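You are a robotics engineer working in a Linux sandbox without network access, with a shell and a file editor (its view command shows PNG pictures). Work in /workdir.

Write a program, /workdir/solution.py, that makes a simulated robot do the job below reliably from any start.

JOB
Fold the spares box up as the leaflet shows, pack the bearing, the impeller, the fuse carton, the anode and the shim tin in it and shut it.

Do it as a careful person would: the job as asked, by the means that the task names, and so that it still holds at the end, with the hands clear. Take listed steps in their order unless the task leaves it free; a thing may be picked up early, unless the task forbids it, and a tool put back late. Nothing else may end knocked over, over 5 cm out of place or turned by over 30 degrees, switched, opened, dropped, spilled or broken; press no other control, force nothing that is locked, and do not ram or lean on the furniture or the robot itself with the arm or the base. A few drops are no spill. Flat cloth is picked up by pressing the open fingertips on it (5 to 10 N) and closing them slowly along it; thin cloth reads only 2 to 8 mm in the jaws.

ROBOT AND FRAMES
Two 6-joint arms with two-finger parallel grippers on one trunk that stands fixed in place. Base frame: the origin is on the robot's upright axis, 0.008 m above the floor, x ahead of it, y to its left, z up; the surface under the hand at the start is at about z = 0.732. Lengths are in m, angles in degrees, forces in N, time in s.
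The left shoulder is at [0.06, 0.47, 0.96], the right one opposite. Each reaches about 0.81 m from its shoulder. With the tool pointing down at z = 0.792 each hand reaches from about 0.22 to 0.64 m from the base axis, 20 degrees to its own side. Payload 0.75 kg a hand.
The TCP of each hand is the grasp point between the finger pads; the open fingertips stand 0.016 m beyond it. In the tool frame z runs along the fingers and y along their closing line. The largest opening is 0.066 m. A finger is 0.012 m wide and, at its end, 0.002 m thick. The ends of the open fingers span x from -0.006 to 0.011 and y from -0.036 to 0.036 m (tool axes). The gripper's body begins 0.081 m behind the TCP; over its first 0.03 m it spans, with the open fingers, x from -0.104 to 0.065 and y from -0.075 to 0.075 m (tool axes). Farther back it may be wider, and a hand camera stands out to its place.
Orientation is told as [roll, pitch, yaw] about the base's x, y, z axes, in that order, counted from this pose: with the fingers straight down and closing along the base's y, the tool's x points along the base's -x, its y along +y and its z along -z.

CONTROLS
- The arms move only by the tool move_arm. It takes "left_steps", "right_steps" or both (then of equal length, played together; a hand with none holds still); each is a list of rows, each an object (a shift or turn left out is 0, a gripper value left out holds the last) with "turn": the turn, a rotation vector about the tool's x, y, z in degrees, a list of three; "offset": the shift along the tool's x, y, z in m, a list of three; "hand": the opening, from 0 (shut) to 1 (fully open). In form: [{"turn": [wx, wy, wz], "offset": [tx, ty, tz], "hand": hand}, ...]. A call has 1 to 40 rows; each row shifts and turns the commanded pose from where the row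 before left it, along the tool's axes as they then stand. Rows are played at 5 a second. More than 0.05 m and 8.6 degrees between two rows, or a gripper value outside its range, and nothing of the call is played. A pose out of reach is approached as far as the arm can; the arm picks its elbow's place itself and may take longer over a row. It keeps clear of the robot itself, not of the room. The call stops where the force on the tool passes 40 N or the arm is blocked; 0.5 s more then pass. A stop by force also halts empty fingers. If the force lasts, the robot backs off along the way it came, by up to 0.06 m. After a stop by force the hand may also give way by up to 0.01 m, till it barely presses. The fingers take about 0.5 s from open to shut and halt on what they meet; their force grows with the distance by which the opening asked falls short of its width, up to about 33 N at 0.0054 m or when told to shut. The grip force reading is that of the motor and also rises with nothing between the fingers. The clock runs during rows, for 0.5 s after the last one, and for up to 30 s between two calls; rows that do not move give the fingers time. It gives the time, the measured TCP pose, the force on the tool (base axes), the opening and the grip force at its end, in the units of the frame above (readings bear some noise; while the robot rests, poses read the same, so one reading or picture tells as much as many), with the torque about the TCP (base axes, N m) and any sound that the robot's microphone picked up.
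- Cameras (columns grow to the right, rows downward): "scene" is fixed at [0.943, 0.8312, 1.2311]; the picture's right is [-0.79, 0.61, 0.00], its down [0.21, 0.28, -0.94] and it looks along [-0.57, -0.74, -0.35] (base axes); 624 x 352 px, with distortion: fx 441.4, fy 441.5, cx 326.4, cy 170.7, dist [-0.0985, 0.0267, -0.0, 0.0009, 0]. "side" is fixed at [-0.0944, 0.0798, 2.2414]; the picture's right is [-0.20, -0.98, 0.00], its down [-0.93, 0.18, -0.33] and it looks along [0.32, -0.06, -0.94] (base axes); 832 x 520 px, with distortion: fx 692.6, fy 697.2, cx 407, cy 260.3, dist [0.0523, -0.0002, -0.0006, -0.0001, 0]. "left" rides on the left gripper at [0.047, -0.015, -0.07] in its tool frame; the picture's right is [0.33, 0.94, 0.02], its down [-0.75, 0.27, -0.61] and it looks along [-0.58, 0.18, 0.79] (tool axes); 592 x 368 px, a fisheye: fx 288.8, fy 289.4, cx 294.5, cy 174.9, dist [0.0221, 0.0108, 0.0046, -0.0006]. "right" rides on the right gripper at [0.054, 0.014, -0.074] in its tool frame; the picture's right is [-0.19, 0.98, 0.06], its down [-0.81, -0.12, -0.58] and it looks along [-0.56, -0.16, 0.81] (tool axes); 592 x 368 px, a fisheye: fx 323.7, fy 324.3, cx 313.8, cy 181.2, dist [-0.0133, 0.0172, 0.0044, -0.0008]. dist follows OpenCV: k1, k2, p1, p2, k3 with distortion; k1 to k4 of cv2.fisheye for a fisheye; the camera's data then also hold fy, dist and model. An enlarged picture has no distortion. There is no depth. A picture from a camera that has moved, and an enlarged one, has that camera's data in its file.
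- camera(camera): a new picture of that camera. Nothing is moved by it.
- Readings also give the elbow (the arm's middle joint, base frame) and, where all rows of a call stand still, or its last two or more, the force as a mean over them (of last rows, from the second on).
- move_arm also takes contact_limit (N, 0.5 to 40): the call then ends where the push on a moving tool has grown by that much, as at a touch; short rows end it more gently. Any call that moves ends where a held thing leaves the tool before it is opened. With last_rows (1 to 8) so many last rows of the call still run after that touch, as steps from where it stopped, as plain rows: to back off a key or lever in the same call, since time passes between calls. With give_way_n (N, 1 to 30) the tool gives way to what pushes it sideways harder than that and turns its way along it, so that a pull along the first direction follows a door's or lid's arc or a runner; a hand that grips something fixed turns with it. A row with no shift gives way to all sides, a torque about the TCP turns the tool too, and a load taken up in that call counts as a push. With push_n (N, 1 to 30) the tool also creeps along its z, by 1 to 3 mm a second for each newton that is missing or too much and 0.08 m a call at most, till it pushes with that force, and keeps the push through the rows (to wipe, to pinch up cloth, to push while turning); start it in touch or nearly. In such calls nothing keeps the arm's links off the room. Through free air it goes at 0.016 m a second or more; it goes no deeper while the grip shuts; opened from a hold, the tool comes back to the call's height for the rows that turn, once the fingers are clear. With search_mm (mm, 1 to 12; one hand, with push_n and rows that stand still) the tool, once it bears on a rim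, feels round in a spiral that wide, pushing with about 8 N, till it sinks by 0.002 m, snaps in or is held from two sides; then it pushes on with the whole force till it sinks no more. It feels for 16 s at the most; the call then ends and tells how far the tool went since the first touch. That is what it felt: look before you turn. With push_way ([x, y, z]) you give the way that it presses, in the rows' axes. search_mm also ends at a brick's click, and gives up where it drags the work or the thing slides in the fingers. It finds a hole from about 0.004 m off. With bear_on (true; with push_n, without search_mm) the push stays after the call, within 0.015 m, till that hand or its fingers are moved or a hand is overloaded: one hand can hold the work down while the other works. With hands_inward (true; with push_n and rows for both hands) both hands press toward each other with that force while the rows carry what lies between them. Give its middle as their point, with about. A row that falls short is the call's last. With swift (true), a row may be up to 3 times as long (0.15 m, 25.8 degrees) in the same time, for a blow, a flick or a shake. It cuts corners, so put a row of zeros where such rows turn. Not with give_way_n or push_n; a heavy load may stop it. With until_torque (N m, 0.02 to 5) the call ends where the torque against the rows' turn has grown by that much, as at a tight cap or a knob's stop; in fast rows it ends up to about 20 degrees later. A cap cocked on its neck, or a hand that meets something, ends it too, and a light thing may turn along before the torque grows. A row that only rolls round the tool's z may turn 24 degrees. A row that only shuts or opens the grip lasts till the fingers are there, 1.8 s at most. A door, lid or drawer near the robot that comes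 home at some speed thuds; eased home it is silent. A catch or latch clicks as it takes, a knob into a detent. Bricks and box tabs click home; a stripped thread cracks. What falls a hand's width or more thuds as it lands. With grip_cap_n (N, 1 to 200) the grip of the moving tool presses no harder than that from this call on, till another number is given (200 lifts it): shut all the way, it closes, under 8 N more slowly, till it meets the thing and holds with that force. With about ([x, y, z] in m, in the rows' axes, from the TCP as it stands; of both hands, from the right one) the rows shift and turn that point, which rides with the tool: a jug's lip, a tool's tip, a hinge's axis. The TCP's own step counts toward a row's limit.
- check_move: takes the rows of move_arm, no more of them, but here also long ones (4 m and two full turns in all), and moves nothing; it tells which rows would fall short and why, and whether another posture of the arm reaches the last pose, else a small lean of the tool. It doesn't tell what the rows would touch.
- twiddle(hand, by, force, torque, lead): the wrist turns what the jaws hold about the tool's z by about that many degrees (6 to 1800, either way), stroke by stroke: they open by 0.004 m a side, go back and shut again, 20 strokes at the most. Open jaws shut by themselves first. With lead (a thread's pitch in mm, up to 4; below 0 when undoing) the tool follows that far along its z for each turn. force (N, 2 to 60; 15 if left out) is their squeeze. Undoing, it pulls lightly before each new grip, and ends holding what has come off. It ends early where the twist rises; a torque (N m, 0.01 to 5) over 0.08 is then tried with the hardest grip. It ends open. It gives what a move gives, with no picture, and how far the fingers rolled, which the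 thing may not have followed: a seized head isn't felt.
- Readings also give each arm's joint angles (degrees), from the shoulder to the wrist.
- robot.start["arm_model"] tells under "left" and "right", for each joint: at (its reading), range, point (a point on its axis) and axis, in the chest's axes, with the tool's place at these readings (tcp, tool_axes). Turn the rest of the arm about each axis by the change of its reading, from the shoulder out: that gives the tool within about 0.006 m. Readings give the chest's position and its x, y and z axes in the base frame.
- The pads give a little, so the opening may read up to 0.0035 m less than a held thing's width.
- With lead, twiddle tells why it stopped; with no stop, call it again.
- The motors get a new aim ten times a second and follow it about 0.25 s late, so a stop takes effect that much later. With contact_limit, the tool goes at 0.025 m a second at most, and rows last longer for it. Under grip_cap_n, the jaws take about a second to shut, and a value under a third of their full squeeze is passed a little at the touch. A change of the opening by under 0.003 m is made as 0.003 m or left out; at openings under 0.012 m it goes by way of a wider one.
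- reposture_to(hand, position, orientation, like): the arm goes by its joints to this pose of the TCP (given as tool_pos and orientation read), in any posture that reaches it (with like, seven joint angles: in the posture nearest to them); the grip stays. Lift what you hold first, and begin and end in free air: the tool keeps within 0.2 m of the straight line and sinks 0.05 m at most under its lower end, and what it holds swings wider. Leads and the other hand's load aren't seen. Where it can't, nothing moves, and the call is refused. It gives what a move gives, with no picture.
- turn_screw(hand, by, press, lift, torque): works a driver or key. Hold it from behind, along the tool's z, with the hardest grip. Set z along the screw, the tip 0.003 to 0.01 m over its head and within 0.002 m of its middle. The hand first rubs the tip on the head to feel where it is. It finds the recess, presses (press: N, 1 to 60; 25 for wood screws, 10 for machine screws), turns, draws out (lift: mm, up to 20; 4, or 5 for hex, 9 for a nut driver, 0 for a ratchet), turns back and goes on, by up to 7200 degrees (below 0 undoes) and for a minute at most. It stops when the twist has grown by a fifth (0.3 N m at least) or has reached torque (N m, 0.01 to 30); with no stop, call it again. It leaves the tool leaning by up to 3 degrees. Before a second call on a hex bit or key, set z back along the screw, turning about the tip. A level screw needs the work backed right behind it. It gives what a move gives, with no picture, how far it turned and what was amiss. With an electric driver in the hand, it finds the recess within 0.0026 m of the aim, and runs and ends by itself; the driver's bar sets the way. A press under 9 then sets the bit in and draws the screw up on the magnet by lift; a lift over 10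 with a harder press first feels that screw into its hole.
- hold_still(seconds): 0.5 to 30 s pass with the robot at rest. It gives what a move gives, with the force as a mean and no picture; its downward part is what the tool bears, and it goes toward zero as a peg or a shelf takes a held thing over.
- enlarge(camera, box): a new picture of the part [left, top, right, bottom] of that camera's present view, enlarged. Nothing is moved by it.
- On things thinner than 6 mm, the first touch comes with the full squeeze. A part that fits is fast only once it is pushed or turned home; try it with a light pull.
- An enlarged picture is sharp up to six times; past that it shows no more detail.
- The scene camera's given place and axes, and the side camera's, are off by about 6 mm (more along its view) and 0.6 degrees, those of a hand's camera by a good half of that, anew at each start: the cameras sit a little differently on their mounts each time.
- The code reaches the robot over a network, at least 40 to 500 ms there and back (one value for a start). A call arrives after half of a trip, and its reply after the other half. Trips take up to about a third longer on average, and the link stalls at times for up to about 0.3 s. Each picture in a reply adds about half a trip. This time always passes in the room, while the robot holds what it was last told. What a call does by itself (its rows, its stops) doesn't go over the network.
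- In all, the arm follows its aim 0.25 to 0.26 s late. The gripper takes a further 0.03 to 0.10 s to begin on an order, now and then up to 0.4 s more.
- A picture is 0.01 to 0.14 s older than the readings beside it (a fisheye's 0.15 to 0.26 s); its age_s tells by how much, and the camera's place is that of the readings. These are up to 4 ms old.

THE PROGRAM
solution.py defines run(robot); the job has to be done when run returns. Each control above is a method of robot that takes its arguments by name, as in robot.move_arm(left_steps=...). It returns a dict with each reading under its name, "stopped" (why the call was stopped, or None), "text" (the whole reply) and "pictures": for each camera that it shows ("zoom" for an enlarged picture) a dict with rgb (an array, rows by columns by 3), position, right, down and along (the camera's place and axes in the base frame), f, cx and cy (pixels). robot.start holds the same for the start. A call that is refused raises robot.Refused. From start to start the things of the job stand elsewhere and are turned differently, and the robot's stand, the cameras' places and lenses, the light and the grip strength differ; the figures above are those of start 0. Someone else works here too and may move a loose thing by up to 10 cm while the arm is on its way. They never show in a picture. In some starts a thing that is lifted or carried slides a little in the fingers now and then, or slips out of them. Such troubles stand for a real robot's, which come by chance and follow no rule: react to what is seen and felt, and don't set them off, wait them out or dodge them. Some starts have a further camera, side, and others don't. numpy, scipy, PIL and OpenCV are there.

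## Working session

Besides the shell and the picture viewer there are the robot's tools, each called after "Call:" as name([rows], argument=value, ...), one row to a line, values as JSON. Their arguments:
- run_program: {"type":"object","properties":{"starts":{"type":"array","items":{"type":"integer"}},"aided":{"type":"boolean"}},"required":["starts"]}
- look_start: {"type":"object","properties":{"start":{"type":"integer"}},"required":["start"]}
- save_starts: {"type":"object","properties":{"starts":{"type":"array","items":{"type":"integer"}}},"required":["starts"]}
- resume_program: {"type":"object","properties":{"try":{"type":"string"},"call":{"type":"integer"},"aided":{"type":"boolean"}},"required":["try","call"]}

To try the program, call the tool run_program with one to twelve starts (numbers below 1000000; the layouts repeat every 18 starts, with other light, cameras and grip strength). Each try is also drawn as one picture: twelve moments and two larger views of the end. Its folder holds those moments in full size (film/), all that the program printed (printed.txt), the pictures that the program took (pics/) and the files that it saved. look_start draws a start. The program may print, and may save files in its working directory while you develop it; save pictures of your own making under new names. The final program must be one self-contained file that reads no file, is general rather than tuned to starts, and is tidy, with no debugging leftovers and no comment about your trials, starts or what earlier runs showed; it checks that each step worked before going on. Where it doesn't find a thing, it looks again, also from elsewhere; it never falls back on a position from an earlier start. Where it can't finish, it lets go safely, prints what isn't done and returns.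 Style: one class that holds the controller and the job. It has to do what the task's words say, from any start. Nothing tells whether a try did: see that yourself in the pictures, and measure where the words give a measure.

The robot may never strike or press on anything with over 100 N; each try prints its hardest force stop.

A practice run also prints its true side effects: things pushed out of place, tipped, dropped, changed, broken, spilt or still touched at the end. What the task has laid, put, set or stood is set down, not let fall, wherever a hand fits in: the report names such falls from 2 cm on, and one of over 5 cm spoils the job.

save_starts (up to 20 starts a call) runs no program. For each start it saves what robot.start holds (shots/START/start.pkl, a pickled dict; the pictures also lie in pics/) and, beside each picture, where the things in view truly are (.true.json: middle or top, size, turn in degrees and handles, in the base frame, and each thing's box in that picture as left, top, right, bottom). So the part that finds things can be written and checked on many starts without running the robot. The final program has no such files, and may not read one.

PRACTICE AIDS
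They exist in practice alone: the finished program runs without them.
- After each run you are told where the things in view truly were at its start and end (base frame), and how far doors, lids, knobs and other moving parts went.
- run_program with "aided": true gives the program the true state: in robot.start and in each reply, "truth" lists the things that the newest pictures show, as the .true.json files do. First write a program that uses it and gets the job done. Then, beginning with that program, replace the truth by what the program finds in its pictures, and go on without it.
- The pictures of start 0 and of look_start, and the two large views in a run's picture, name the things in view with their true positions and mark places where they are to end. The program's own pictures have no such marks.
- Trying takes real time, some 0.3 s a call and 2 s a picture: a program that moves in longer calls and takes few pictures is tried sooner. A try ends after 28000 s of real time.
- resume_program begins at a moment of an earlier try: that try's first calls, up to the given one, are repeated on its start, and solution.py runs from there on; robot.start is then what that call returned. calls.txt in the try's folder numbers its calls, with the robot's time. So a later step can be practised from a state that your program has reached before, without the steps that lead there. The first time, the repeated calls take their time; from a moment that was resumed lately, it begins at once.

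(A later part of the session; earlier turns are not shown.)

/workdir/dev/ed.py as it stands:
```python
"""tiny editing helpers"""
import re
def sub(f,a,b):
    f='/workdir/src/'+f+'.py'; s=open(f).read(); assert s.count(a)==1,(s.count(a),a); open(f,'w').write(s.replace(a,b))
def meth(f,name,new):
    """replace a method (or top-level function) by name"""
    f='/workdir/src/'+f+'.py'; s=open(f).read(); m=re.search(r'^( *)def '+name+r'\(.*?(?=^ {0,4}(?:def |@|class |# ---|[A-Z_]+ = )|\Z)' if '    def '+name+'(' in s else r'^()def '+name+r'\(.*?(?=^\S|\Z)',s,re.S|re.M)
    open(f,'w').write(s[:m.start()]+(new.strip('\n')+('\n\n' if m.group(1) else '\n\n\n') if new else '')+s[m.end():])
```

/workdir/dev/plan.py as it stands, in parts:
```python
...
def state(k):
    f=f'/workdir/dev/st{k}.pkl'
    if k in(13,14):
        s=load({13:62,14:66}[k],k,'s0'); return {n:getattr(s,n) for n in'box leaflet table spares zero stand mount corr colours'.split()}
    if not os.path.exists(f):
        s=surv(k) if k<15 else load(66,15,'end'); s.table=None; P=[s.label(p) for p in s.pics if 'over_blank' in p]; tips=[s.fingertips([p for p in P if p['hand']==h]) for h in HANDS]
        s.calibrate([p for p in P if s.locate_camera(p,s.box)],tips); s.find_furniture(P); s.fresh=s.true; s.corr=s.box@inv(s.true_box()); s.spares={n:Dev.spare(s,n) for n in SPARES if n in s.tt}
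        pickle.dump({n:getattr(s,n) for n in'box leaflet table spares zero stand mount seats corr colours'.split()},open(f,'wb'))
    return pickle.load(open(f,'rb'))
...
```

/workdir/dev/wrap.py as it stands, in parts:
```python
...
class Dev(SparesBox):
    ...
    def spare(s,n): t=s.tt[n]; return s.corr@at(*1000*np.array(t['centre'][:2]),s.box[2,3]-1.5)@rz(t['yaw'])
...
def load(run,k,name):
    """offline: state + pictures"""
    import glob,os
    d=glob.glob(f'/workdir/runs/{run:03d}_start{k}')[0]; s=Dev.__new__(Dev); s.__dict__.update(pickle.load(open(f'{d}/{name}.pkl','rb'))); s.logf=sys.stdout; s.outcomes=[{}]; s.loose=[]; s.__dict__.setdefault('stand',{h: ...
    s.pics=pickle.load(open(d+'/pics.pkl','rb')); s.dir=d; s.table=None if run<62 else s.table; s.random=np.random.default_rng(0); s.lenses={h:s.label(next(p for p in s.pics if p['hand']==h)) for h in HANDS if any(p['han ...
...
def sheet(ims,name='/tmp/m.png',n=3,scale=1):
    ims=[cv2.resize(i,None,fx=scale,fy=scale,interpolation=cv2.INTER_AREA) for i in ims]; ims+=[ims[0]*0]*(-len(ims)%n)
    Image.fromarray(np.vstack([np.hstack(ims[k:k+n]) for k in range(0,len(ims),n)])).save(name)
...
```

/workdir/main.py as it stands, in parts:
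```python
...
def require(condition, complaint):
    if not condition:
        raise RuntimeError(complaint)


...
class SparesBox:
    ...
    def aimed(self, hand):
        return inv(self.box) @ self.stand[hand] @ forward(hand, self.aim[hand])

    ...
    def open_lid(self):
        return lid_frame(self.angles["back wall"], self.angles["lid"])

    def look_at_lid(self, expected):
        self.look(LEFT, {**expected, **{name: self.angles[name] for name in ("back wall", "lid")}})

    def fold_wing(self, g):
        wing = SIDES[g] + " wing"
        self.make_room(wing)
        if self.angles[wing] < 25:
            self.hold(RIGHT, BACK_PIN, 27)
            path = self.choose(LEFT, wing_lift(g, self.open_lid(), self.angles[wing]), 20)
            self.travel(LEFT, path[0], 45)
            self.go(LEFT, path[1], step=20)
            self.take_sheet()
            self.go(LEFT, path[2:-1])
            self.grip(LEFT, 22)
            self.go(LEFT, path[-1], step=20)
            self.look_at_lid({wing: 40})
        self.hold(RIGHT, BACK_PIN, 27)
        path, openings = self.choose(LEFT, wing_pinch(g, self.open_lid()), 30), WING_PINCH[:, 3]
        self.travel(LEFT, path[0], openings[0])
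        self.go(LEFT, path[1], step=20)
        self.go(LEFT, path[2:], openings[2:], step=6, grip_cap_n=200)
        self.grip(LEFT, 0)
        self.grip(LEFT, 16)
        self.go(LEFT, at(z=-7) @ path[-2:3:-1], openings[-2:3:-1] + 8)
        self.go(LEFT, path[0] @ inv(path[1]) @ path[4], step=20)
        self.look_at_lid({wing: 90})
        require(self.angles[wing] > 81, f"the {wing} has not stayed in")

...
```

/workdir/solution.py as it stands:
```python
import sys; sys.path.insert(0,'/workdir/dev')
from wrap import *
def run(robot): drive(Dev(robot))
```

Call:
run_program(starts=[0,2,3,4,5,6,7,8], aided=true)

```text
start 0: the program ran to its end; ended at 1573 s after 591 calls; force stops 0; side effects: sb box is still touched; picture: runs/069_start0/film.png
truly, at the start (base frame, m): spares box middle [0.324, -0.24, 0.734], turned 0.0 degrees; bearing middle [0.648, 0.09, 0.743], turned 98.0 degrees; spares box inside top [0.324, -0.239, 0.735], turned 0.0 degrees; impeller middle [0.565, -0.542, 0.743], turned -150.0 degrees; fuse carton middle [0.34, -0.56, 0.742], turned -85.0 degrees; anode middle [0.478, -0.434, 0.742], turned 122.0 degrees; shim tin middle [0.453, 0.301, 0.742], turned -106.0 degrees; spares box wall top middle [0.325, -0.375, 0.734], turned to -0.0 degrees (shut 90.0, open 0.0); spares box inner wall middle [0.325, -0.402, 0.734], turned to -0.0 degrees (shut 90.0, open 0.0); spares box front wall middle [0.325, -0.347, 0.734], turned to -0.0 degrees (shut 90.0, open 0.0); spares box left front ear middle [0.204, -0.349, 0.734], turned to -0.0 degrees (shut 90.0, open 0.0); spares box left side middle [0.203, -0.241, 0.734], turned to 0.0 degrees (shut 90.0, open 0.0); spares box right front ear middle [0.446, -0.347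, 0.734], turned to -0.0 degrees (shut 90.0, open 0.0); spares box right side middle [0.445, -0.24, 0.734], turned to 0.0 degrees (shut 90.0, open 0.0); spares box back wall middle [0.323, -0.134, 0.734], turned to -0.0 degrees (shut 90.0, open 0.0); spares box left back ear middle [0.202, -0.136, 0.734], turned to 0.0 degrees (shut 90.0, open 0.0)
truly, at the end (base frame, m): spares box middle [0.401, -0.049, 0.734], turned 2.0 degrees; bearing middle [0.648, 0.09, 0.743], turned 98.0 degrees; spares box inside top [0.401, -0.048, 0.735], turned 2.0 degrees; impeller middle [0.565, -0.542, 0.743], turned -150.0 degrees; fuse carton middle [0.34, -0.56, 0.742], turned -85.0 degrees; anode middle [0.478, -0.434, 0.742], turned 122.0 degrees; shim tin middle [0.453, 0.301, 0.742], turned -106.0 degrees; spares box back wall middle [0.397, 0.055, 0.744], turned to 23.4 degrees (shut 90.0, open 0.0); spares box left back ear middle [0.329, 0.024, 0.759], turned to 95.8 degrees (shut 90.0, open 0.0); spares box right back ear middle [0.467, 0.029, 0.758], turned to 94.7 degrees (shut 90.0, open 0.0); spares box left side middle [0.304, -0.053, 0.758], turned to 89.2 degrees (shut 90.0, open 0.0); spares box right side middle [0.498, -0.046, 0.758], turned to 89.8 degrees (shut 90.0, open 0.0); spares box inner wall middle [0.404, -0.124, 0.76], turned to 95.9 degrees (shut 90.0, open 0.0); spares box front wall middle [0.404, -0.131, 0.758], turned to 89.5 degrees (shut 90.0, open 0.0); spares box wall top middle [0.404, -0.128, 0.783], turned to 83.2 degrees (shut 90.0, open 0.0); spares box left front ear middle [0.337, -0.13, 0.759], turned to 89.6 degrees (shut 90.0, open 0.0)
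truly, parts that move: spares box wall top turns from 90 (shut) to 0 (open) degrees: -0 at the start, -0 to 97.7 on the way, 83.2 at the end; spares box inner wall turns from 90 (shut) to 0 (open) degrees: -0 at the start, -0.1 to 110.2 on the way, 95.9 at the end; spares box front wall turns from 90 (shut) to 0 (open) degrees: -0 at the start, -0.1 to 91.4 on the way, 89.5 at the end; spares box left front ear turns from 90 (shut) to 0 (open) degrees: -0 at the start, -19.7 to 172 on the way, 89.6 at the end; spares box left side turns from 90 (shut) to 0 (open) degrees: 0 at the start, 0 to 143.5 on the way, 89.2 at the end; spares box right front ear turns from 90 (shut) to 0 (open) degrees: -0 at the start, -5.6 to 172 on the way, 89.6 at the end; spares box right side turns from 90 (shut) to 0 (open) degrees: 0 at the start, 0 to 137.3 on the way, 89.8 at the end; spares box back wall turns from 90 (shut) to 0 (open) degrees: -0 at the start, -0 to 43.3 on the way, 23.4 at the end
11 the far wing has not stayed in
12 the near wing has not stayed in
12 the near wing has not stayed in
12 the near wing has not stayed in
12 the near wing has not stayed in
gave up

start 2: the program ran to its end; ended at 2463 s after 815 calls; force stops 1, the hardest at 40 N; side effects: none; picture: runs/069_start2/film.png
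truly, at the start (base frame, m): spares box middle [0.394, -0.063, 0.74], turned 30.0 degrees; bearing middle [0.489, 0.363, 0.749], turned 147.0 degrees; spares box inside top [0.393, -0.061, 0.741], turned 30.0 degrees; impeller middle [0.22, 0.459, 0.749], turned 40.0 degrees; fuse carton middle [0.537, -0.313, 0.748], turned -31.0 degrees; anode middle [0.707, -0.218, 0.748], turned -60.0 degrees; shim tin middle [0.672, -0.361, 0.748], turned 136.0 degrees; spares box lid middle [0.291, 0.117, 0.74], turned to 0.0 degrees (shut 90.0, open 0.0); spares box left front ear middle [0.342, -0.216, 0.74], turned to -0.0 degrees (shut 90.0, open 0.0); spares box left side middle [0.289, -0.123, 0.74], turned to 0.0 degrees (shut 90.0, open 0.0); spares box left lid wing middle [0.193, 0.065, 0.74], turned to 0.0 degrees (shut 90.0, open 0.0); spares box lid flap middle [0.244, 0.201, 0.74], turned to 0.0 degrees (shut 90.0, open 0.0); spares box back wall middle [0.341, 0.03, 0.74], turned to -0.0 degrees (shut 90.0, open 0.0); spares box right lid wing middle [0.386, 0.175, 0.74], turned to 0.0 degrees (shut 90.0, open 0.0); spares box left back ear middle [0.236, -0.031, 0.74], turned to 0.0 degrees (shut 90.0, open 0.0); spares box front wall middle [0.446, -0.155, 0.74], turned to -0.0 degrees (shut 90.0, open 0.0)
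truly, at the end (base frame, m): spares box middle [0.434, -0.059, 0.74], turned 9.0 degrees; bearing middle [0.378, -0.032, 0.752], turned 43.0 degrees; spares box inside top [0.434, -0.057, 0.741], turned 9.0 degrees; impeller middle [0.482, -0.021, 0.752], turned -180.0 degrees; fuse carton middle [0.388, -0.092, 0.751], turned -132.0 degrees; anode middle [0.434, -0.056, 0.751], turned -81.0 degrees; shim tin middle [0.49, -0.083, 0.751], turned 154.0 degrees; spares box left front ear middle [0.379, -0.147, 0.765], turned to 89.6 degrees (shut 90.0, open 0.0); spares box wall top middle [0.446, -0.137, 0.789], turned to 82.3 degrees (shut 90.0, open 0.0); spares box front wall middle [0.446, -0.14, 0.764], turned to 89.5 degrees (shut 90.0, open 0.0); spares box inner wall middle [0.445, -0.133, 0.766], turned to 96.7 degrees (shut 90.0, open 0.0); spares box lid flap middle [0.444, -0.128, 0.769], turned to 87.1 degrees (shut 90.0, open 0.0); spares box left side middle [0.338, -0.074, 0.764], turned to 89.2 degrees (shut 90.0, open 0.0); spares box left lid wing middle [0.342, -0.069, 0.77], turned to 87.7 degrees (shut 90.0, open 0.0); spares box right front ear middle [0.512, -0.126, 0.765], turned to 89.6 degrees (shut 90.0, open 0.0); spares box lid middle [0.433, -0.052, 0.789], turned to 92.5 degrees (shut 90.0, open 0.0)
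truly, parts that move: spares box lid turns from 90 (shut) to 0 (open) degrees: 0 at the start, -2.6 to 92.5 on the way, 92.5 at the end; spares box left front ear turns from 90 (shut) to 0 (open) degrees: -0 at the start, -27.9 to 172 on the way, 89.6 at the end; spares box left side turns from 90 (shut) to 0 (open) degrees: 0 at the start, 0 to 146.8 on the way, 89.2 at the end; spares box left lid wing turns from 90 (shut) to 0 (open) degrees: 0 at the start, -2.1 to 172 on the way, 87.7 at the end; spares box lid flap turns from 90 (shut) to 0 (open) degrees: 0 at the start, -18.3 to 91.8 on the way, 87.1 at the end; spares box back wall turns from 90 (shut) to 0 (open) degrees: -0 at the start, -0.1 to 91.3 on the way, 87.4 at the end; spares box right lid wing turns from 90 (shut) to 0 (open) degrees: 0 at the start, 0 to 172 on the way, 87.7 at the end; spares box left back ear turns from 90 (shut) to 0 (open) degrees: 0 at the start, -27.9 to 172 on the way, 89.5 at the end
2 stopped in row 10 (right hand): the force on 
11 the far wing has not stayed in
11 the far wing has not stayed in
11 the far wing has not stayed in
12 the near wing has not stayed in
12 the near wing has not stayed in
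12 the near wing has not stayed in
DONE

start 3: the program ran to its end; ended at 1428 s after 512 calls; force stops 1, the hardest at 40 N; side effects: sb box is still touched; picture: runs/069_start3/film.png
truly, at the start (base frame, m): spares box middle [0.415, 0.009, 0.735], turned 35.0 degrees; bearing middle [0.433, 0.349, 0.744], turned 124.0 degrees; spares box inside top [0.414, 0.011, 0.737], turned 35.0 degrees; impeller middle [0.564, -0.253, 0.744], turned -74.0 degrees; fuse carton middle [0.646, -0.128, 0.744], turned 37.0 degrees; anode middle [0.257, 0.433, 0.743], turned -125.0 degrees; shim tin middle [0.657, -0.245, 0.744], turned -173.0 degrees; spares box right lid wing middle [0.383, 0.245, 0.735], turned to 0.0 degrees (shut 90.0, open 0.0); spares box lid middle [0.294, 0.178, 0.735], turned to 0.0 degrees (shut 90.0, open 0.0); spares box right back ear middle [0.452, 0.166, 0.735], turned to 0.0 degrees (shut 90.0, open 0.0); spares box back wall middle [0.353, 0.096, 0.735], turned to -0.0 degrees (shut 90.0, open 0.0); spares box lid flap middle [0.238, 0.257, 0.735], turned to 0.0 degrees (shut 90.0, open 0.0); spares box right side middle [0.513, 0.08, 0.735], turned to 0.0 degrees (shut 90.0, open 0.0); spares box left lid wing middle [0.202, 0.116, 0.735], turned to 0.0 degrees (shut 90.0, open 0.0); leaflet middle [0.653, 0.119, 0.867], turned -53.0 degrees; spares box left back ear middle [0.255, 0.025, 0.735], turned to 0.0 degrees (shut 90.0, open 0.0)
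truly, at the end (base frame, m): spares box middle [0.436, -0.061, 0.735], turned 21.0 degrees; bearing middle [0.433, 0.349, 0.744], turned 124.0 degrees; spares box inside top [0.435, -0.06, 0.737], turned 21.0 degrees; impeller middle [0.566, -0.258, 0.744], turned -77.0 degrees; fuse carton middle [0.646, -0.128, 0.744], turned 37.0 degrees; anode middle [0.257, 0.433, 0.743], turned -125.0 degrees; shim tin middle [0.657, -0.245, 0.744], turned -173.0 degrees; spares box back wall middle [0.399, 0.035, 0.747], turned to 27.1 degrees (shut 90.0, open 0.0); spares box right back ear middle [0.472, 0.037, 0.76], turned to 89.0 degrees (shut 90.0, open 0.0); spares box left back ear middle [0.344, -0.013, 0.76], turned to 89.0 degrees (shut 90.0, open 0.0); spares box right side middle [0.526, -0.027, 0.76], turned to 90.4 degrees (shut 90.0, open 0.0); spares box left side middle [0.346, -0.096, 0.76], turned to 90.6 degrees (shut 90.0, open 0.0); spares box lid flap middle [0.334, 0.203, 0.828], turned to -12.4 degrees (shut 90.0, open 0.0); spares box right lid wing middle [0.456, 0.15, 0.809], turned to 82.2 degrees (shut 90.0, open 0.0); spares box inner wall middle [0.463, -0.131, 0.761], turned to 93.8 degrees (shut 90.0, open 0.0); spares box lid middle [0.366, 0.12, 0.791], turned to -1.8 degrees (shut 90.0, open 0.0)
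truly, parts that move: spares box right lid wing turns from 90 (shut) to 0 (open) degrees: 0 at the start, 0 to 172 on the way, 82.2 at the end; spares box lid turns from 90 (shut) to 0 (open) degrees: 0 at the start, -2.5 to 11.9 on the way, -1.8 at the end; spares box right back ear turns from 90 (shut) to 0 (open) degrees: 0 at the start, -12.5 to 172 on the way, 89 at the end; spares box back wall turns from 90 (shut) to 0 (open) degrees: -0 at the start, -0 to 90.7 on the way, 27.1 at the end; spares box lid flap turns from 90 (shut) to 0 (open) degrees: 0 at the start, -38.1 to 9 on the way, -12.4 at the end; spares box right side turns from 90 (shut) to 0 (open) degrees: 0 at the start, 0 to 140.6 on the way, 90.4 at the end; spares box left lid wing turns from 90 (shut) to 0 (open) degrees: 0 at the start, 0 to 0.2 on the way, 0.2 at the end; spares box left back ear turns from 90 (shut) to 0 (open) degrees: 0 at the start, -28 to 172 on the way, 89 at the end
10 stopped in row 22 (left hand): the force on t
11 the far wing has not stayed in
11 the far wing has not stayed in
11 the far wing has not stayed in
11 the far wing has not stayed in
gave up

start 4: the program ran to its end; ended at 1408 s after 469 calls; force stops 3, the hardest at 40 N; side effects: sb shims on the floor; sb box right side is still touched; sb box left side is still touched; sb box inner is still touched; picture: runs/069_start4/film.png
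truly, at the start (base frame, m): spares box middle [0.326, -0.085, 0.736], turned 2.0 degrees; bearing middle [0.323, -0.407, 0.744], turned 136.0 degrees; spares box inside top [0.325, -0.083, 0.737], turned 2.0 degrees; impeller middle [0.4, -0.387, 0.745], turned 66.0 degrees; fuse carton middle [0.491, -0.452, 0.744], turned -120.0 degrees; anode middle [0.455, 0.272, 0.744], turned -22.0 degrees; shim tin middle [0.552, 0.154, 0.744], turned -145.0 degrees; spares box back wall middle [0.321, 0.022, 0.736], turned to -0.0 degrees (shut 90.0, open 0.0); spares box lid middle [0.317, 0.122, 0.736], turned to 0.0 degrees (shut 90.0, open 0.0); spares box inner wall middle [0.333, -0.246, 0.736], turned to -0.0 degrees (shut 90.0, open 0.0); spares box right back ear middle [0.442, 0.026, 0.736], turned to 0.0 degrees (shut 90.0, open 0.0); spares box right lid wing middle [0.427, 0.13, 0.736], turned to 0.0 degrees (shut 90.0, open 0.0); spares box wall top middle [0.331, -0.219, 0.736], turned to -0.0 degrees (shut 90.0, open 0.0); spares box right front ear middle [0.451, -0.187, 0.736], turned to -0.0 degrees (shut 90.0, open 0.0); spares box left back ear middle [0.2, 0.016, 0.736], turned to 0.0 degrees (shut 90.0, open 0.0); spares box left lid wing middle [0.206, 0.121, 0.736], turned to 0.0 degrees (shut 90.0, open 0.0)
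truly, at the end (base frame, m): spares box middle [0.409, 0.06, 0.736], turned -1.0 degrees; bearing middle [0.323, -0.407, 0.744], turned 136.0 degrees; spares box inside top [0.409, 0.062, 0.737], turned -1.0 degrees; impeller middle [0.4, -0.387, 0.745], turned 66.0 degrees; fuse carton middle [0.491, -0.452, 0.744], turned -120.0 degrees; anode middle [0.243, 0.301, 0.744], turned 50.0 degrees; shim tin middle [0.407, 0.353, 0.004], turned 69.0 degrees; spares box left front ear middle [0.334, -0.01, 0.765], turned to 103.3 degrees (shut 90.0, open 0.0); spares box right back ear middle [0.508, 0.164, 0.76], turned to -1.4 degrees (shut 90.0, open 0.0); spares box right side middle [0.505, 0.058, 0.76], turned to 90.2 degrees (shut 90.0, open 0.0); spares box left side middle [0.308, 0.062, 0.76], turned to 79.2 degrees (shut 90.0, open 0.0); spares box inner wall middle [0.407, -0.017, 0.789], turned to 43.8 degrees (shut 90.0, open 0.0); spares box front wall middle [0.407, -0.033, 0.757], turned to 62.4 degrees (shut 90.0, open 0.0); spares box wall top middle [0.407, -0.042, 0.782], turned to 62.4 degrees (shut 90.0, open 0.0); spares box back wall middle [0.411, 0.166, 0.736], turned to -0.0 degrees (shut 90.0, open 0.0); spares box right front ear middle [0.475, -0.016, 0.76], turned to 96.1 degrees (shut 90.0, open 0.0)
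truly, parts that move: spares box back wall turns from 90 (shut) to 0 (open) degrees: -0 at the start, -0.2 to 1.7 on the way, -0 at the end; spares box lid turns from 90 (shut) to 0 (open) degrees: 0 at the start, -0.1 to 0.1 on the way, 0 at the end; spares box inner wall turns from 90 (shut) to 0 (open) degrees: -0 at the start, -0.4 to 90.3 on the way, 43.8 at the end; spares box right back ear turns from 90 (shut) to 0 (open) degrees: 0 at the start, -2.3 to 12.2 on the way, -1.4 at the end; spares box right lid wing turns from 90 (shut) to 0 (open) degrees: 0 at the start, 0 to 1.4 on the way, 1.3 at the end; spares box wall top turns from 90 (shut) to 0 (open) degrees: -0 at the start, -0 to 98.2 on the way, 62.4 at the end; spares box right front ear turns from 90 (shut) to 0 (open) degrees: -0 at the start, -2.4 to 172 on the way, 96.1 at the end; spares box left back ear turns from 90 (shut) to 0 (open) degrees: 0 at the start, -34.1 to 0.7 on the way, -14.6 at the end
6 the inner wall has not stayed down
6 stopped in row 9 (right hand): the force on t
6 stopped in row 24 (right hand): the force on 
6 stopped in row 24 (right hand): the force on 
gave up

start 5: the program ran to its end; ended at 2415 s after 730 calls; force stops 2, the hardest at 42 N; side effects: sb box lid is still touched; sb impeller was dropped, not set down; impeller was let fall 14 cm into its place; picture: runs/069_start5/film.png
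truly, at the start (base frame, m): spares box middle [0.363, -0.234, 0.747], turned 7.0 degrees; bearing middle [0.649, -0.389, 0.756], turned 46.0 degrees; spares box inside top [0.363, -0.232, 0.749], turned 7.0 degrees; impeller middle [0.48, 0.186, 0.756], turned -111.0 degrees; fuse carton middle [0.401, 0.303, 0.756], turned 103.0 degrees; anode middle [0.519, -0.41, 0.755], turned -55.0 degrees; shim tin middle [0.447, -0.488, 0.756], turned 22.0 degrees; spares box lid middle [0.338, -0.028, 0.747], turned to 0.0 degrees (shut 90.0, open 0.0); spares box lid flap middle [0.326, 0.068, 0.747], turned to 0.0 degrees (shut 90.0, open 0.0); spares box left lid wing middle [0.227, -0.039, 0.747], turned to 0.0 degrees (shut 90.0, open 0.0); spares box back wall middle [0.35, -0.128, 0.747], turned to -0.0 degrees (shut 90.0, open 0.0); spares box right lid wing middle [0.447, -0.011, 0.747], turned to 0.0 degrees (shut 90.0, open 0.0); spares box left back ear middle [0.23, -0.144, 0.747], turned to 0.0 degrees (shut 90.0, open 0.0); spares box inner wall middle [0.383, -0.394, 0.747], turned to -0.0 degrees (shut 90.0, open 0.0); spares box right back ear middle [0.47, -0.114, 0.747], turned to 0.0 degrees (shut 90.0, open 0.0); spares box wall top middle [0.38, -0.367, 0.747], turned to -0.0 degrees (shut 90.0, open 0.0)
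truly, at the end (base frame, m): spares box middle [0.352, -0.151, 0.747], turned 4.0 degrees; bearing middle [0.302, -0.189, 0.759], turned -139.0 degrees; spares box inside top [0.352, -0.149, 0.749], turned 4.0 degrees; impeller middle [0.48, 0.286, 0.768], turned 54.0 degrees; fuse carton middle [0.402, -0.122, 0.759], turned -61.0 degrees; anode middle [0.354, -0.151, 0.758], turned -176.0 degrees; shim tin middle [0.407, -0.182, 0.759], turned 138.0 degrees; spares box lid flap middle [0.354, -0.18, 0.915], turned to 64.8 degrees (shut 90.0, open 0.0); spares box lid middle [0.349, -0.116, 0.858], turned to 35.7 degrees (shut 90.0, open 0.0); spares box right lid wing middle [0.445, -0.125, 0.849], turned to 80.7 degrees (shut 90.0, open 0.0); spares box wall top middle [0.357, -0.229, 0.797], turned to 84.7 degrees (shut 90.0, open 0.0); spares box left lid wing middle [0.256, -0.139, 0.849], turned to 83.3 degrees (shut 90.0, open 0.0); spares box inner wall middle [0.357, -0.225, 0.773], turned to 94.4 degrees (shut 90.0, open 0.0); spares box front wall middle [0.358, -0.232, 0.772], turned to 89.4 degrees (shut 90.0, open 0.0); spares box right front ear middle [0.425, -0.224, 0.772], turned to 89.8 degrees (shut 90.0, open 0.0); spares box left front ear middle [0.29, -0.234, 0.772], turned to 89.6 degrees (shut 90.0, open 0.0)
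truly, parts that move: spares box lid turns from 90 (shut) to 0 (open) degrees: 0 at the start, -2.7 to 41 on the way, 35.7 at the end; spares box lid flap turns from 90 (shut) to 0 (open) degrees: 0 at the start, -14 to 114.1 on the way, 64.8 at the end; spares box left lid wing turns from 90 (shut) to 0 (open) degrees: 0 at the start, -1.3 to 172 on the way, 83.3 at the end; spares box back wall turns from 90 (shut) to 0 (open) degrees: -0 at the start, -0 to 91.4 on the way, 91.2 at the end; spares box right lid wing turns from 90 (shut) to 0 (open) degrees: 0 at the start, 0 to 172 on the way, 80.7 at the end; spares box left back ear turns from 90 (shut) to 0 (open) degrees: 0 at the start, -48.4 to 172 on the way, 110.2 at the end; spares box inner wall turns from 90 (shut) to 0 (open) degrees: -0 at the start, -1.3 to 111.2 on the way, 94.4 at the end; spares box right back ear turns from 90 (shut) to 0 (open) degrees: 0 at the start, -13.9 to 172 on the way, 109.7 at the end
11 the far wing has not stayed in
12 the near wing has not stayed in
12 the near wing has not stayed in
12 the near wing has not stayed in
19 stopped in row 19 (right hand): the force on 
19 stopped in row 16 (right hand): the force on 
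19 the box's outline does not match
19 the box's outline does not match
gave up

start 6: the program ran to its end; ended at 2237 s after 793 calls; force stops 1, the hardest at 47 N; side effects: none; picture: runs/069_start6/film.png
truly, at the start (base frame, m): spares box middle [0.365, -0.108, 0.75], turned 14.0 degrees; bearing middle [0.356, -0.343, 0.759], turned -179.0 degrees; spares box inside top [0.364, -0.106, 0.751], turned 14.0 degrees; impeller middle [0.464, 0.384, 0.759], turned -5.0 degrees; fuse carton middle [0.505, -0.292, 0.758], turned 50.0 degrees; anode middle [0.504, -0.368, 0.758], turned -78.0 degrees; shim tin middle [0.583, 0.241, 0.759], turned 171.0 degrees; spares box lid middle [0.315, 0.093, 0.75], turned to 0.0 degrees (shut 90.0, open 0.0); spares box back wall middle [0.339, -0.005, 0.75], turned to -0.0 degrees (shut 90.0, open 0.0); spares box right lid wing middle [0.422, 0.123, 0.75], turned to 0.0 degrees (shut 90.0, open 0.0); spares box lid flap middle [0.292, 0.187, 0.75], turned to 0.0 degrees (shut 90.0, open 0.0); spares box right back ear middle [0.457, 0.024, 0.75], turned to 0.0 degrees (shut 90.0, open 0.0); spares box left lid wing middle [0.207, 0.07, 0.75], turned to 0.0 degrees (shut 90.0, open 0.0); spares box left back ear middle [0.222, -0.034, 0.75], turned to 0.0 degrees (shut 90.0, open 0.0); spares box left side middle [0.247, -0.137, 0.75], turned to 0.0 degrees (shut 90.0, open 0.0); spares box left front ear middle [0.273, -0.241, 0.75], turned to -0.0 degrees (shut 90.0, open 0.0)
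truly, at the end (base frame, m): spares box middle [0.396, -0.052, 0.75], turned -1.0 degrees; bearing middle [0.346, -0.082, 0.762], turned -169.0 degrees; spares box inside top [0.396, -0.051, 0.751], turned -1.0 degrees; impeller middle [0.348, -0.02, 0.762], turned -167.0 degrees; fuse carton middle [0.396, -0.051, 0.761], turned 2.0 degrees; anode middle [0.447, -0.086, 0.761], turned -43.0 degrees; shim tin middle [0.446, -0.018, 0.762], turned -173.0 degrees; spares box wall top middle [0.395, -0.131, 0.799], turned to 87.5 degrees (shut 90.0, open 0.0); spares box left front ear middle [0.328, -0.13, 0.774], turned to 89.6 degrees (shut 90.0, open 0.0); spares box front wall middle [0.395, -0.134, 0.775], turned to 89.4 degrees (shut 90.0, open 0.0); spares box inner wall middle [0.395, -0.127, 0.775], turned to 91.7 degrees (shut 90.0, open 0.0); spares box lid flap middle [0.395, -0.123, 0.778], turned to 87.9 degrees (shut 90.0, open 0.0); spares box right front ear middle [0.463, -0.131, 0.775], turned to 89.6 degrees (shut 90.0, open 0.0); spares box left lid wing middle [0.304, -0.048, 0.78], turned to 90.3 degrees (shut 90.0, open 0.0); spares box left side middle [0.299, -0.051, 0.775], turned to 90.3 degrees (shut 90.0, open 0.0); spares box lid middle [0.396, -0.046, 0.799], turned to 92.0 degrees (shut 90.0, open 0.0)
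truly, parts that move: spares box lid turns from 90 (shut) to 0 (open) degrees: 0 at the start, -3.5 to 92 on the way, 92 at the end; spares box back wall turns from 90 (shut) to 0 (open) degrees: -0 at the start, -0.3 to 90.9 on the way, 88.3 at the end; spares box right lid wing turns from 90 (shut) to 0 (open) degrees: 0 at the start, 0 to 172 on the way, 87.7 at the end; spares box lid flap turns from 90 (shut) to 0 (open) degrees: 0 at the start, -14.7 to 97.1 on the way, 87.9 at the end; spares box right back ear turns from 90 (shut) to 0 (open) degrees: 0 at the start, -4.6 to 172 on the way, 95.8 at the end; spares box left lid wing turns from 90 (shut) to 0 (open) degrees: 0 at the start, -1.5 to 172 on the way, 90.3 at the end; spares box left back ear turns from 90 (shut) to 0 (open) degrees: 0 at the start, -36 to 172 on the way, 96.9 at the end; spares box left side turns from 90 (shut) to 0 (open) degrees: 0 at the start, 0 to 149 on the way, 90.3 at the end
1 the far side does not come off the top
1 stopped in row 8 (right hand): the force on t
12 the near wing has not stayed in
12 the near wing has not stayed in
12 the near wing has not stayed in
DONE

start 7: the program ran to its end; ended at 2602 s after 867 calls; force stops 4, the hardest at 48 N; side effects: sb box front is still touched; sb box lid is still touched; picture: runs/069_start7/film.png
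truly, at the start (base frame, m): spares box middle [0.342, -0.163, 0.741], turned 1.0 degrees; bearing middle [0.292, 0.259, 0.75], turned -64.0 degrees; spares box inside top [0.342, -0.161, 0.742], turned 1.0 degrees; impeller middle [0.545, 0.281, 0.75], turned -51.0 degrees; fuse carton middle [0.301, -0.493, 0.749], turned -4.0 degrees; anode middle [0.406, -0.549, 0.749], turned -177.0 degrees; shim tin middle [0.391, -0.405, 0.749], turned 110.0 degrees; spares box lid middle [0.337, 0.044, 0.741], turned to 0.0 degrees (shut 90.0, open 0.0); spares box back wall middle [0.339, -0.057, 0.741], turned to -0.0 degrees (shut 90.0, open 0.0); spares box right lid wing middle [0.448, 0.05, 0.741], turned to 0.0 degrees (shut 90.0, open 0.0); spares box right back ear middle [0.46, -0.054, 0.741], turned to 0.0 degrees (shut 90.0, open 0.0); spares box lid flap middle [0.334, 0.141, 0.741], turned to 0.0 degrees (shut 90.0, open 0.0); spares box left lid wing middle [0.226, 0.045, 0.741], turned to 0.0 degrees (shut 90.0, open 0.0); spares box left back ear middle [0.218, -0.06, 0.741], turned to 0.0 degrees (shut 90.0, open 0.0); spares box inner wall middle [0.346, -0.324, 0.741], turned to -0.0 degrees (shut 90.0, open 0.0); spares box right side middle [0.463, -0.16, 0.741], turned to 0.0 degrees (shut 90.0, open 0.0)
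truly, at the end (base frame, m): spares box middle [0.304, -0.033, 0.741], turned -2.0 degrees; bearing middle [0.251, 0.005, 0.753], turned 158.0 degrees; spares box inside top [0.304, -0.031, 0.742], turned -2.0 degrees; impeller middle [0.362, 0.001, 0.753], turned 84.0 degrees; fuse carton middle [0.253, -0.062, 0.752], turned 28.0 degrees; anode middle [0.35, -0.063, 0.752], turned -46.0 degrees; shim tin middle [0.308, -0.032, 0.752], turned -3.0 degrees; spares box wall top middle [0.301, -0.11, 0.79], turned to 85.6 degrees (shut 90.0, open 0.0); spares box front wall middle [0.301, -0.114, 0.765], turned to 90.5 degrees (shut 90.0, open 0.0); spares box inner wall middle [0.301, -0.107, 0.766], turned to 93.6 degrees (shut 90.0, open 0.0); spares box lid middle [0.306, -0.002, 0.848], turned to 39.7 degrees (shut 90.0, open 0.0); spares box back wall middle [0.308, 0.048, 0.765], turned to 91.1 degrees (shut 90.0, open 0.0); spares box right front ear middle [0.369, -0.113, 0.766], turned to 90.8 degrees (shut 90.0, open 0.0); spares box left front ear middle [0.233, -0.108, 0.766], turned to 90.8 degrees (shut 90.0, open 0.0); spares box right back ear middle [0.378, 0.034, 0.766], turned to 107.0 degrees (shut 90.0, open 0.0); spares box left back ear middle [0.237, 0.04, 0.766], turned to 107.4 degrees (shut 90.0, open 0.0)
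truly, parts that move: spares box lid turns from 90 (shut) to 0 (open) degrees: 0 at the start, -2.6 to 41 on the way, 39.7 at the end; spares box back wall turns from 90 (shut) to 0 (open) degrees: -0 at the start, -0 to 91.3 on the way, 91.1 at the end; spares box right lid wing turns from 90 (shut) to 0 (open) degrees: 0 at the start, 0 to 172 on the way, 80.4 at the end; spares box right back ear turns from 90 (shut) to 0 (open) degrees: 0 at the start, -13.2 to 172 on the way, 107 at the end; spares box lid flap turns from 90 (shut) to 0 (open) degrees: 0 at the start, -15.9 to 60.6 on the way, 59.9 at the end; spares box left lid wing turns from 90 (shut) to 0 (open) degrees: 0 at the start, -0.8 to 172 on the way, 84.2 at the end; spares box left back ear turns from 90 (shut) to 0 (open) degrees: 0 at the start, -11.3 to 172 on the way, 107.4 at the end; spares box inner wall turns from 90 (shut) to 0 (open) degrees: -0 at the start, -0.1 to 109.8 on the way, 93.6 at the end
11 the far wing has not stayed in
12 the near wing has not stayed in
12 the near wing has not stayed in
12 the near wing has not stayed in
15 stopped in row 25 (left hand): the held thing
19 stopped in row 5 (left hand): the force on th
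19 stopped in row 27 (right hand): the force on 
19 stopped in row 6 (left hand): the force on th
19 stopped in row 6 (left hand): the force on th
gave up

start 8: the program ran to its end; ended at 2087 s after 726 calls; force stops 4, the hardest at 49 N; side effects: sb fuses is still touched; picture: runs/069_start8/film.png
truly, at the start (base frame, m): spares box middle [0.253, -0.146, 0.743], turned -4.0 degrees; bearing middle [0.284, -0.447, 0.752], turned 117.0 degrees; spares box inside top [0.253, -0.144, 0.745], turned -4.0 degrees; impeller middle [0.387, 0.228, 0.752], turned 144.0 degrees; fuse carton middle [0.586, 0.069, 0.752], turned 133.0 degrees; anode middle [0.372, -0.484, 0.751], turned 162.0 degrees; shim tin middle [0.352, -0.605, 0.752], turned -105.0 degrees; spares box back wall middle [0.261, -0.04, 0.743], turned to -0.0 degrees (shut 90.0, open 0.0); spares box right back ear middle [0.381, -0.049, 0.743], turned to 0.0 degrees (shut 90.0, open 0.0); spares box lid middle [0.268, 0.061, 0.743], turned to 0.0 degrees (shut 90.0, open 0.0); spares box right lid wing middle [0.379, 0.056, 0.743], turned to 0.0 degrees (shut 90.0, open 0.0); spares box right side middle [0.374, -0.154, 0.743], turned to 0.0 degrees (shut 90.0, open 0.0); spares box left back ear middle [0.14, -0.032, 0.743], turned to 0.0 degrees (shut 90.0, open 0.0); spares box left lid wing middle [0.158, 0.072, 0.743], turned to 0.0 degrees (shut 90.0, open 0.0); spares box inner wall middle [0.242, -0.307, 0.743], turned to -0.0 degrees (shut 90.0, open 0.0); spares box left side middle [0.132, -0.137, 0.743], turned to 0.0 degrees (shut 90.0, open 0.0)
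truly, at the end (base frame, m): spares box middle [0.367, -0.036, 0.743], turned -19.0 degrees; bearing middle [0.312, -0.051, 0.755], turned 9.0 degrees; spares box inside top [0.368, -0.035, 0.745], turned -19.0 degrees; impeller middle [0.268, 0.3, 0.752], turned 91.0 degrees; fuse carton middle [0.298, 0.35, 0.752], turned 70.0 degrees; anode middle [0.372, -0.484, 0.751], turned 162.0 degrees; shim tin middle [0.352, -0.605, 0.752], turned -105.0 degrees; spares box left lid wing middle [0.342, 0.18, 0.805], turned to 83.0 degrees (shut 90.0, open 0.0); spares box lid flap middle [0.458, 0.227, 0.83], turned to 50.2 degrees (shut 90.0, open 0.0); spares box lid middle [0.432, 0.153, 0.786], turned to -1.4 degrees (shut 90.0, open 0.0); spares box left back ear middle [0.326, 0.057, 0.768], turned to 96.7 degrees (shut 90.0, open 0.0); spares box back wall middle [0.401, 0.063, 0.752], turned to 20.7 degrees (shut 90.0, open 0.0); spares box left side middle [0.276, -0.005, 0.768], turned to 90.5 degrees (shut 90.0, open 0.0); spares box right lid wing middle [0.522, 0.118, 0.804], turned to 78.7 degrees (shut 90.0, open 0.0); leaflet middle [0.545, -0.248, 0.874], turned -102.0 degrees; spares box right back ear middle [0.457, 0.012, 0.768], turned to 96.8 degrees (shut 90.0, open 0.0)
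truly, parts that move: spares box back wall turns from 90 (shut) to 0 (open) degrees: -0 at the start, -0.4 to 42.9 on the way, 20.7 at the end; spares box right back ear turns from 90 (shut) to 0 (open) degrees: 0 at the start, -12.8 to 172 on the way, 96.8 at the end; spares box lid turns from 90 (shut) to 0 (open) degrees: 0 at the start, -3.1 to 12.9 on the way, -1.4 at the end; spares box right lid wing turns from 90 (shut) to 0 (open) degrees: 0 at the start, 0 to 172 on the way, 78.7 at the end; spares box right side turns from 90 (shut) to 0 (open) degrees: 0 at the start, 0 to 140.7 on the way, 89.5 at the end; spares box left back ear turns from 90 (shut) to 0 (open) degrees: 0 at the start, -28.8 to 172 on the way, 96.7 at the end; spares box left lid wing turns from 90 (shut) to 0 (open) degrees: 0 at the start, 0 to 172 on the way, 83 at the end; spares box inner wall turns from 90 (shut) to 0 (open) degrees: -0 at the start, -1.2 to 118.9 on the way, 94.4 at the end
12 the near wing has not stayed in
12 the near wing has not stayed in
12 the near wing has not stayed in
15 stopped in row 3 (left hand): the force on th
15 stopped in row 3 (left hand): the force on th
15 stopped in row 3 (left hand): the force on th
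15 stopped in row 3 (left hand): the force on th
gave up
```

```bash
cd /workdir; dev/lg 69 0 0 9999 | sed -n '/MARK s10/,$p' | grep "fold_wing\|LOOK" | cut -c1-100 | head -24; echo; for k in 15 16 17; do dev/lg 67 $k 0 9999 'fold_wing' | grep -A4 "W172" | grep -v "grip.*N2[0-9]" | cut -c1-80; done
```

```text
408 r fold_wing/hold [-1 64 5] w66 N0 P-2
415 l fold_wing [118 225 92] w45 N0 P3
417 l fold_wing [111 215 108] w2 N33 P-0 fW48
418 l fold_wing/grip [111 215 108] w22 N0 P-0 bw33 fW41
419 l fold_wing [108 293 158] w22 N0 P2
425 LOOK q0.95 1s [1 0 0] bw33/33 l-2/-2 fW44/41
426 l fold_wing/travel [137 306 137] w24 N0 P-0 @2,6,-1,1
427 l fold_wing [135 222 87] w24 N0 P5
428 l fold_wing [65 224 89] w6 N16 P1 fW172
429 l fold_wing/grip [65 224 89] w6 N33 P1
430 l fold_wing/grip [65 224 90] w16 N1 P2 bw32 fW156
431 l fold_wing [90 217 85] w47 N0 P-1 fW72 bw29
432 l fold_wing [91 301 144] w47 N0 P1
438 LOOK q0.96 1s [2 0 0] bw28/28 l-0/-1 fW74/72
446 LOOK q0.96 1s [0 1 0] bw29/28 l-0/-1 fW73/75
448 r fold_wing/hold [1 64 6] w66 N0 P-1
452 l fold_wing [137 227 78] w24 N0 P3
453 l fold_wing [62 228 80] w7 N22 P4 bw30 fW172
454 l fold_wing/grip [62 228 80] w7 N22 P4
455 l fold_wing/grip [62 228 80] w16 N1 P4 bw28 fW159
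456 l fold_wing [91 223 76] w46 N0 P-1 fW80 bw24
457 l fold_wing [91 309 132] w46 N0 P2 bw25
464 LOOK q0.93 1s [1 1 0] bw25/25 l-0/-1 fW84/80
478 LOOK q0.97 1s [1 1 0] bw28/26 l-3/-1 nW-1/0

378 l fold_wing [71 225 89] w5 N10 P1 fW172 @-3,2,-2,1
380 l fold_wing/grip [69 223 88] w16 N2 P-0 bw32 fW150
381 l fold_wing [91 218 93] w49 N0 P2 fW95 bw29 fl-7
382 l fold_wing [93 304 142] w49 N0 P-5
--
422 l fold_wing [-66 222 82] w6 N22 P0 bw32 nW172
424 l fold_wing/grip [-67 223 82] w15 N2 P0 bw30 nW160
425 l fold_wing [-91 221 88] w46 N0 P-0 nW96 bw27
426 l fold_wing [-92 307 135] w46 N0 P-5
514 l fold_wing [68 223 89] w6 N28 P4 fW172
515 l fold_wing/grip [68 223 89] w6 N30 P2
516 l fold_wing/grip [69 223 89] w15 N3 P2 bw32 fW156 fl-8
517 l fold_wing [92 217 92] w46 N0 P1 fW96 bw30
518 l fold_wing [92 301 144] w46 N0 P-0
--
560 l fold_wing [-65 224 79] w6 N24 P1 nW172
562 l fold_wing/grip [-65 225 78] w15 N2 P2 nW161 bw29
563 l fold_wing [-93 223 86] w49 N0 P5 nW96 bw26
564 l fold_wing [-93 310 130] w49 N0 P2
454 l fold_wing [67 223 89] w6 N18 P2 fW172 @-2,-3,-2,1
456 l fold_wing/grip [67 222 88] w16 N1 P0 bw32 fW157
457 l fold_wing [92 219 92] w49 N0 P2 fW95 bw30 fl-8
458 l fold_wing [92 302 143] w49 N0 P-3
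--
499 l fold_wing [-64 222 84] w7 N26 P3 nW172
501 l fold_wing/grip [-64 222 85] w16 N2 P5 nW159
502 l fold_wing [-90 220 89] w49 N0 P1 nW82 bw29
503 l fold_wing [-91 305 140] w49 N0 P1
--
525 l fold_wing [-64 225 78] w6 N23 P2 nW172
527 l fold_wing/grip [-64 225 78] w16 N2 P0 bw28 nW159
528 l fold_wing [-91 224 84] w49 N0 P3 nW97 bw26
529 l fold_wing [-91 312 130] w49 N0 P11
```

```bash
cd /workdir/dev && cat > /tmp/e.py <<'E'
import sys; sys.path.insert(0,'/workdir/dev')
from ed import *
sub('e_job','''        self.go(LEFT, at(z=-7) @ path[-2:3:-1], openings[-2:3:-1] + 8)
        self.go(LEFT, path[0] @ inv(path[1]) @ path[4], step=20)
''','''        self.go(LEFT, at(*21 * self.open_lid()[:3, 2]) @ path[-1], [JAWS], step=5)
        self.go(LEFT, path[0] @ inv(path[1]) @ self.aimed(LEFT), step=20)
''')
sub('e_job','''self.look_at_lid({wing: 90})
        require(self.angles[wing] > 81,''','''self.look_at_lid({wing: 94})
        require(self.angles[wing] > 86,''')
E
python3 /tmp/e.py; cd ..; dev/lg 69 4 0 9999 'transfer|DET|FAIL' | tail -n +8 | cut -c1-130 | head -24; echo; dev/lg 69 5 0 9999 | sed -n '/MARK s14/,/MARK s15/p' | cut -c1-130; echo;  dev/lg 69 7 0 9999 | sed -n '/MARK s14/,/FAIL 15/p' | cut -c1-130; echo;  dev/lg 69 8 0 9999 | sed -n '/MARK s14/,/FAIL 15/p' | cut -c1-130
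```

```text
DET anode 0.89 [3. -2.] pic6
DET anode 0.87 [1. -0.] pic10
DET shim tin 0.87 [-1. 1.] pic4
DET shim tin 0.87 [-1. 3.] pic6
DET shim tin 0.83 [-2. 4.] pic8
DET shim tin 0.84 [-1. 2.] pic10
DET anode 0.87 [2. -1.] pic147
148 l set_aside/transfer [161 346 30] w56 N0 P1
149 l set_aside/transfer [161 344 4] w56 N0 P0
150 l set_aside/transfer [162 344 4] w56 N0 P0
151 l transfer/grip [162 343 3] w30 N27 P-1
152 l set_aside/transfer [160 344 33] w30 N27 P-6
154 l set_aside/transfer [-22 383 4] w30 N27 P12
155 l transfer/grip [-23 382 4] w38 N0 P12
156 l set_aside/transfer [-24 381 69] w38 N0 P5
DET shim tin 0.84 [-1. 2.] pic158
159 l set_aside/transfer [249 220 30] w66 N0 P2
160 l set_aside/transfer [252 220 4] w66 N0 P1
161 l set_aside/transfer [252 220 3] w66 N0 P-1
162 l transfer/grip [254 219 3] w42 N12 P-1
163 l set_aside/transfer [251 219 33] w42 N13 P-1
165 l set_aside/transfer [-25 351 5] w42 N12 P10
166 l transfer/grip [-25 351 4] w51 N0 P9
167 l set_aside/transfer [-26 352 68] w51 N0 P1

MARK s14 584 t=1772 real=1804
DET impeller 0.78 [-1. -1.] pic587
588 l pack/transfer [172 286 29] w66 N0 P1
589 l pack/transfer [175 287 2] w66 N0 P-1
590 l pack/transfer [175 287 2] w66 N0 P-1
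591 l transfer/grip [176 286 2] w36 N13 P-3
592 l pack/transfer [174 286 35] w35 N12 P-1
594 l pack/transfer [-53 33 7] w35 N12 P4 @1,-1,-1,-0
595 l transfer/grip [-53 33 7] w44 N0 P4 @-1,1,-1,1
596 l pack/transfer [-52 34 71] w44 N0 P2 nbe94
602 LOOK q0.97 1s [0 -1 0]
DET impeller 0.21 [27. 234.] pic598
DET impeller 0.39 [-94. 134.] pic600
DET impeller 0.33 [53. 76.] pic602
MARK s15 602 t=1826 real=1856

MARK s14 685 t=2012 real=2021
DET impeller 0.77 [0. -1.] pic687
688 l pack/transfer [75 395 31] w66 N0 P1
689 l pack/transfer [71 396 1] w66 N0 P-3
690 l pack/transfer [71 396 1] w66 N0 P-3
691 l transfer/grip [73 397 1] w40 N14 P-3
692 l pack/transfer [74 396 34] w40 N13 P-2
693 l transfer/travel [-49 -34 81] w4 N0 P-4 (lost)
694 l let_go/grip [-49 -35 82] w28 N0 P1
695 r let_go/grip [7 -334 268] w66 N0 P8
DET impeller 0.50 [-0. 0.] pic700
DET impeller 0.22 [-95. -54.] pic702
DET impeller 0.79 [-2. 0.] pic704
SEEK True 3 ['fuse carton', 'anode', 'shim tin', 'impeller']
FAIL 15 (lost)

MARK s14 673 t=1954 real=1994
DET impeller 0.63 [-1. -1.] pic676
DET impeller 0.74 [-0. -0.] pic678
679 l pack/transfer [-207 284 29] w66 N0 P0
680 l pack/transfer [-205 285 17] w66 N1 P54 stopped in row 3 44 N
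FAIL 15 stopped in row 3 44 N
```

```bash
cd /workdir && cat > /tmp/a.py <<'E'
import sys; sys.path.insert(0,'/workdir/dev')
from wrap import *
s=load(69,5,'s14'); I=[p['rgb'] for p in s.pics if p['n'] in(587,598,602)]
s=load(69,8,'s14'); I+=[p['rgb'] for p in s.pics if p['n'] in(678,)]
print({n:(p[:2,3].round(),s.spare(n)[:2,3].round()) for n,p in s.spares.items()})
sheet(I,n=2,scale=.8)
E
python3 /tmp/a.py
```

```text
{'anode': (array([ 369., -482.]), array([ 370., -482.])), 'shim tin': (array([ 348., -601.]), array([ 350., -603.])), np.str_('impeller'): (array([270., 302.]), array([265., 302.])), np.str_('fuse carton'): (array([299., 296.]), array([294., 353.]))}
```

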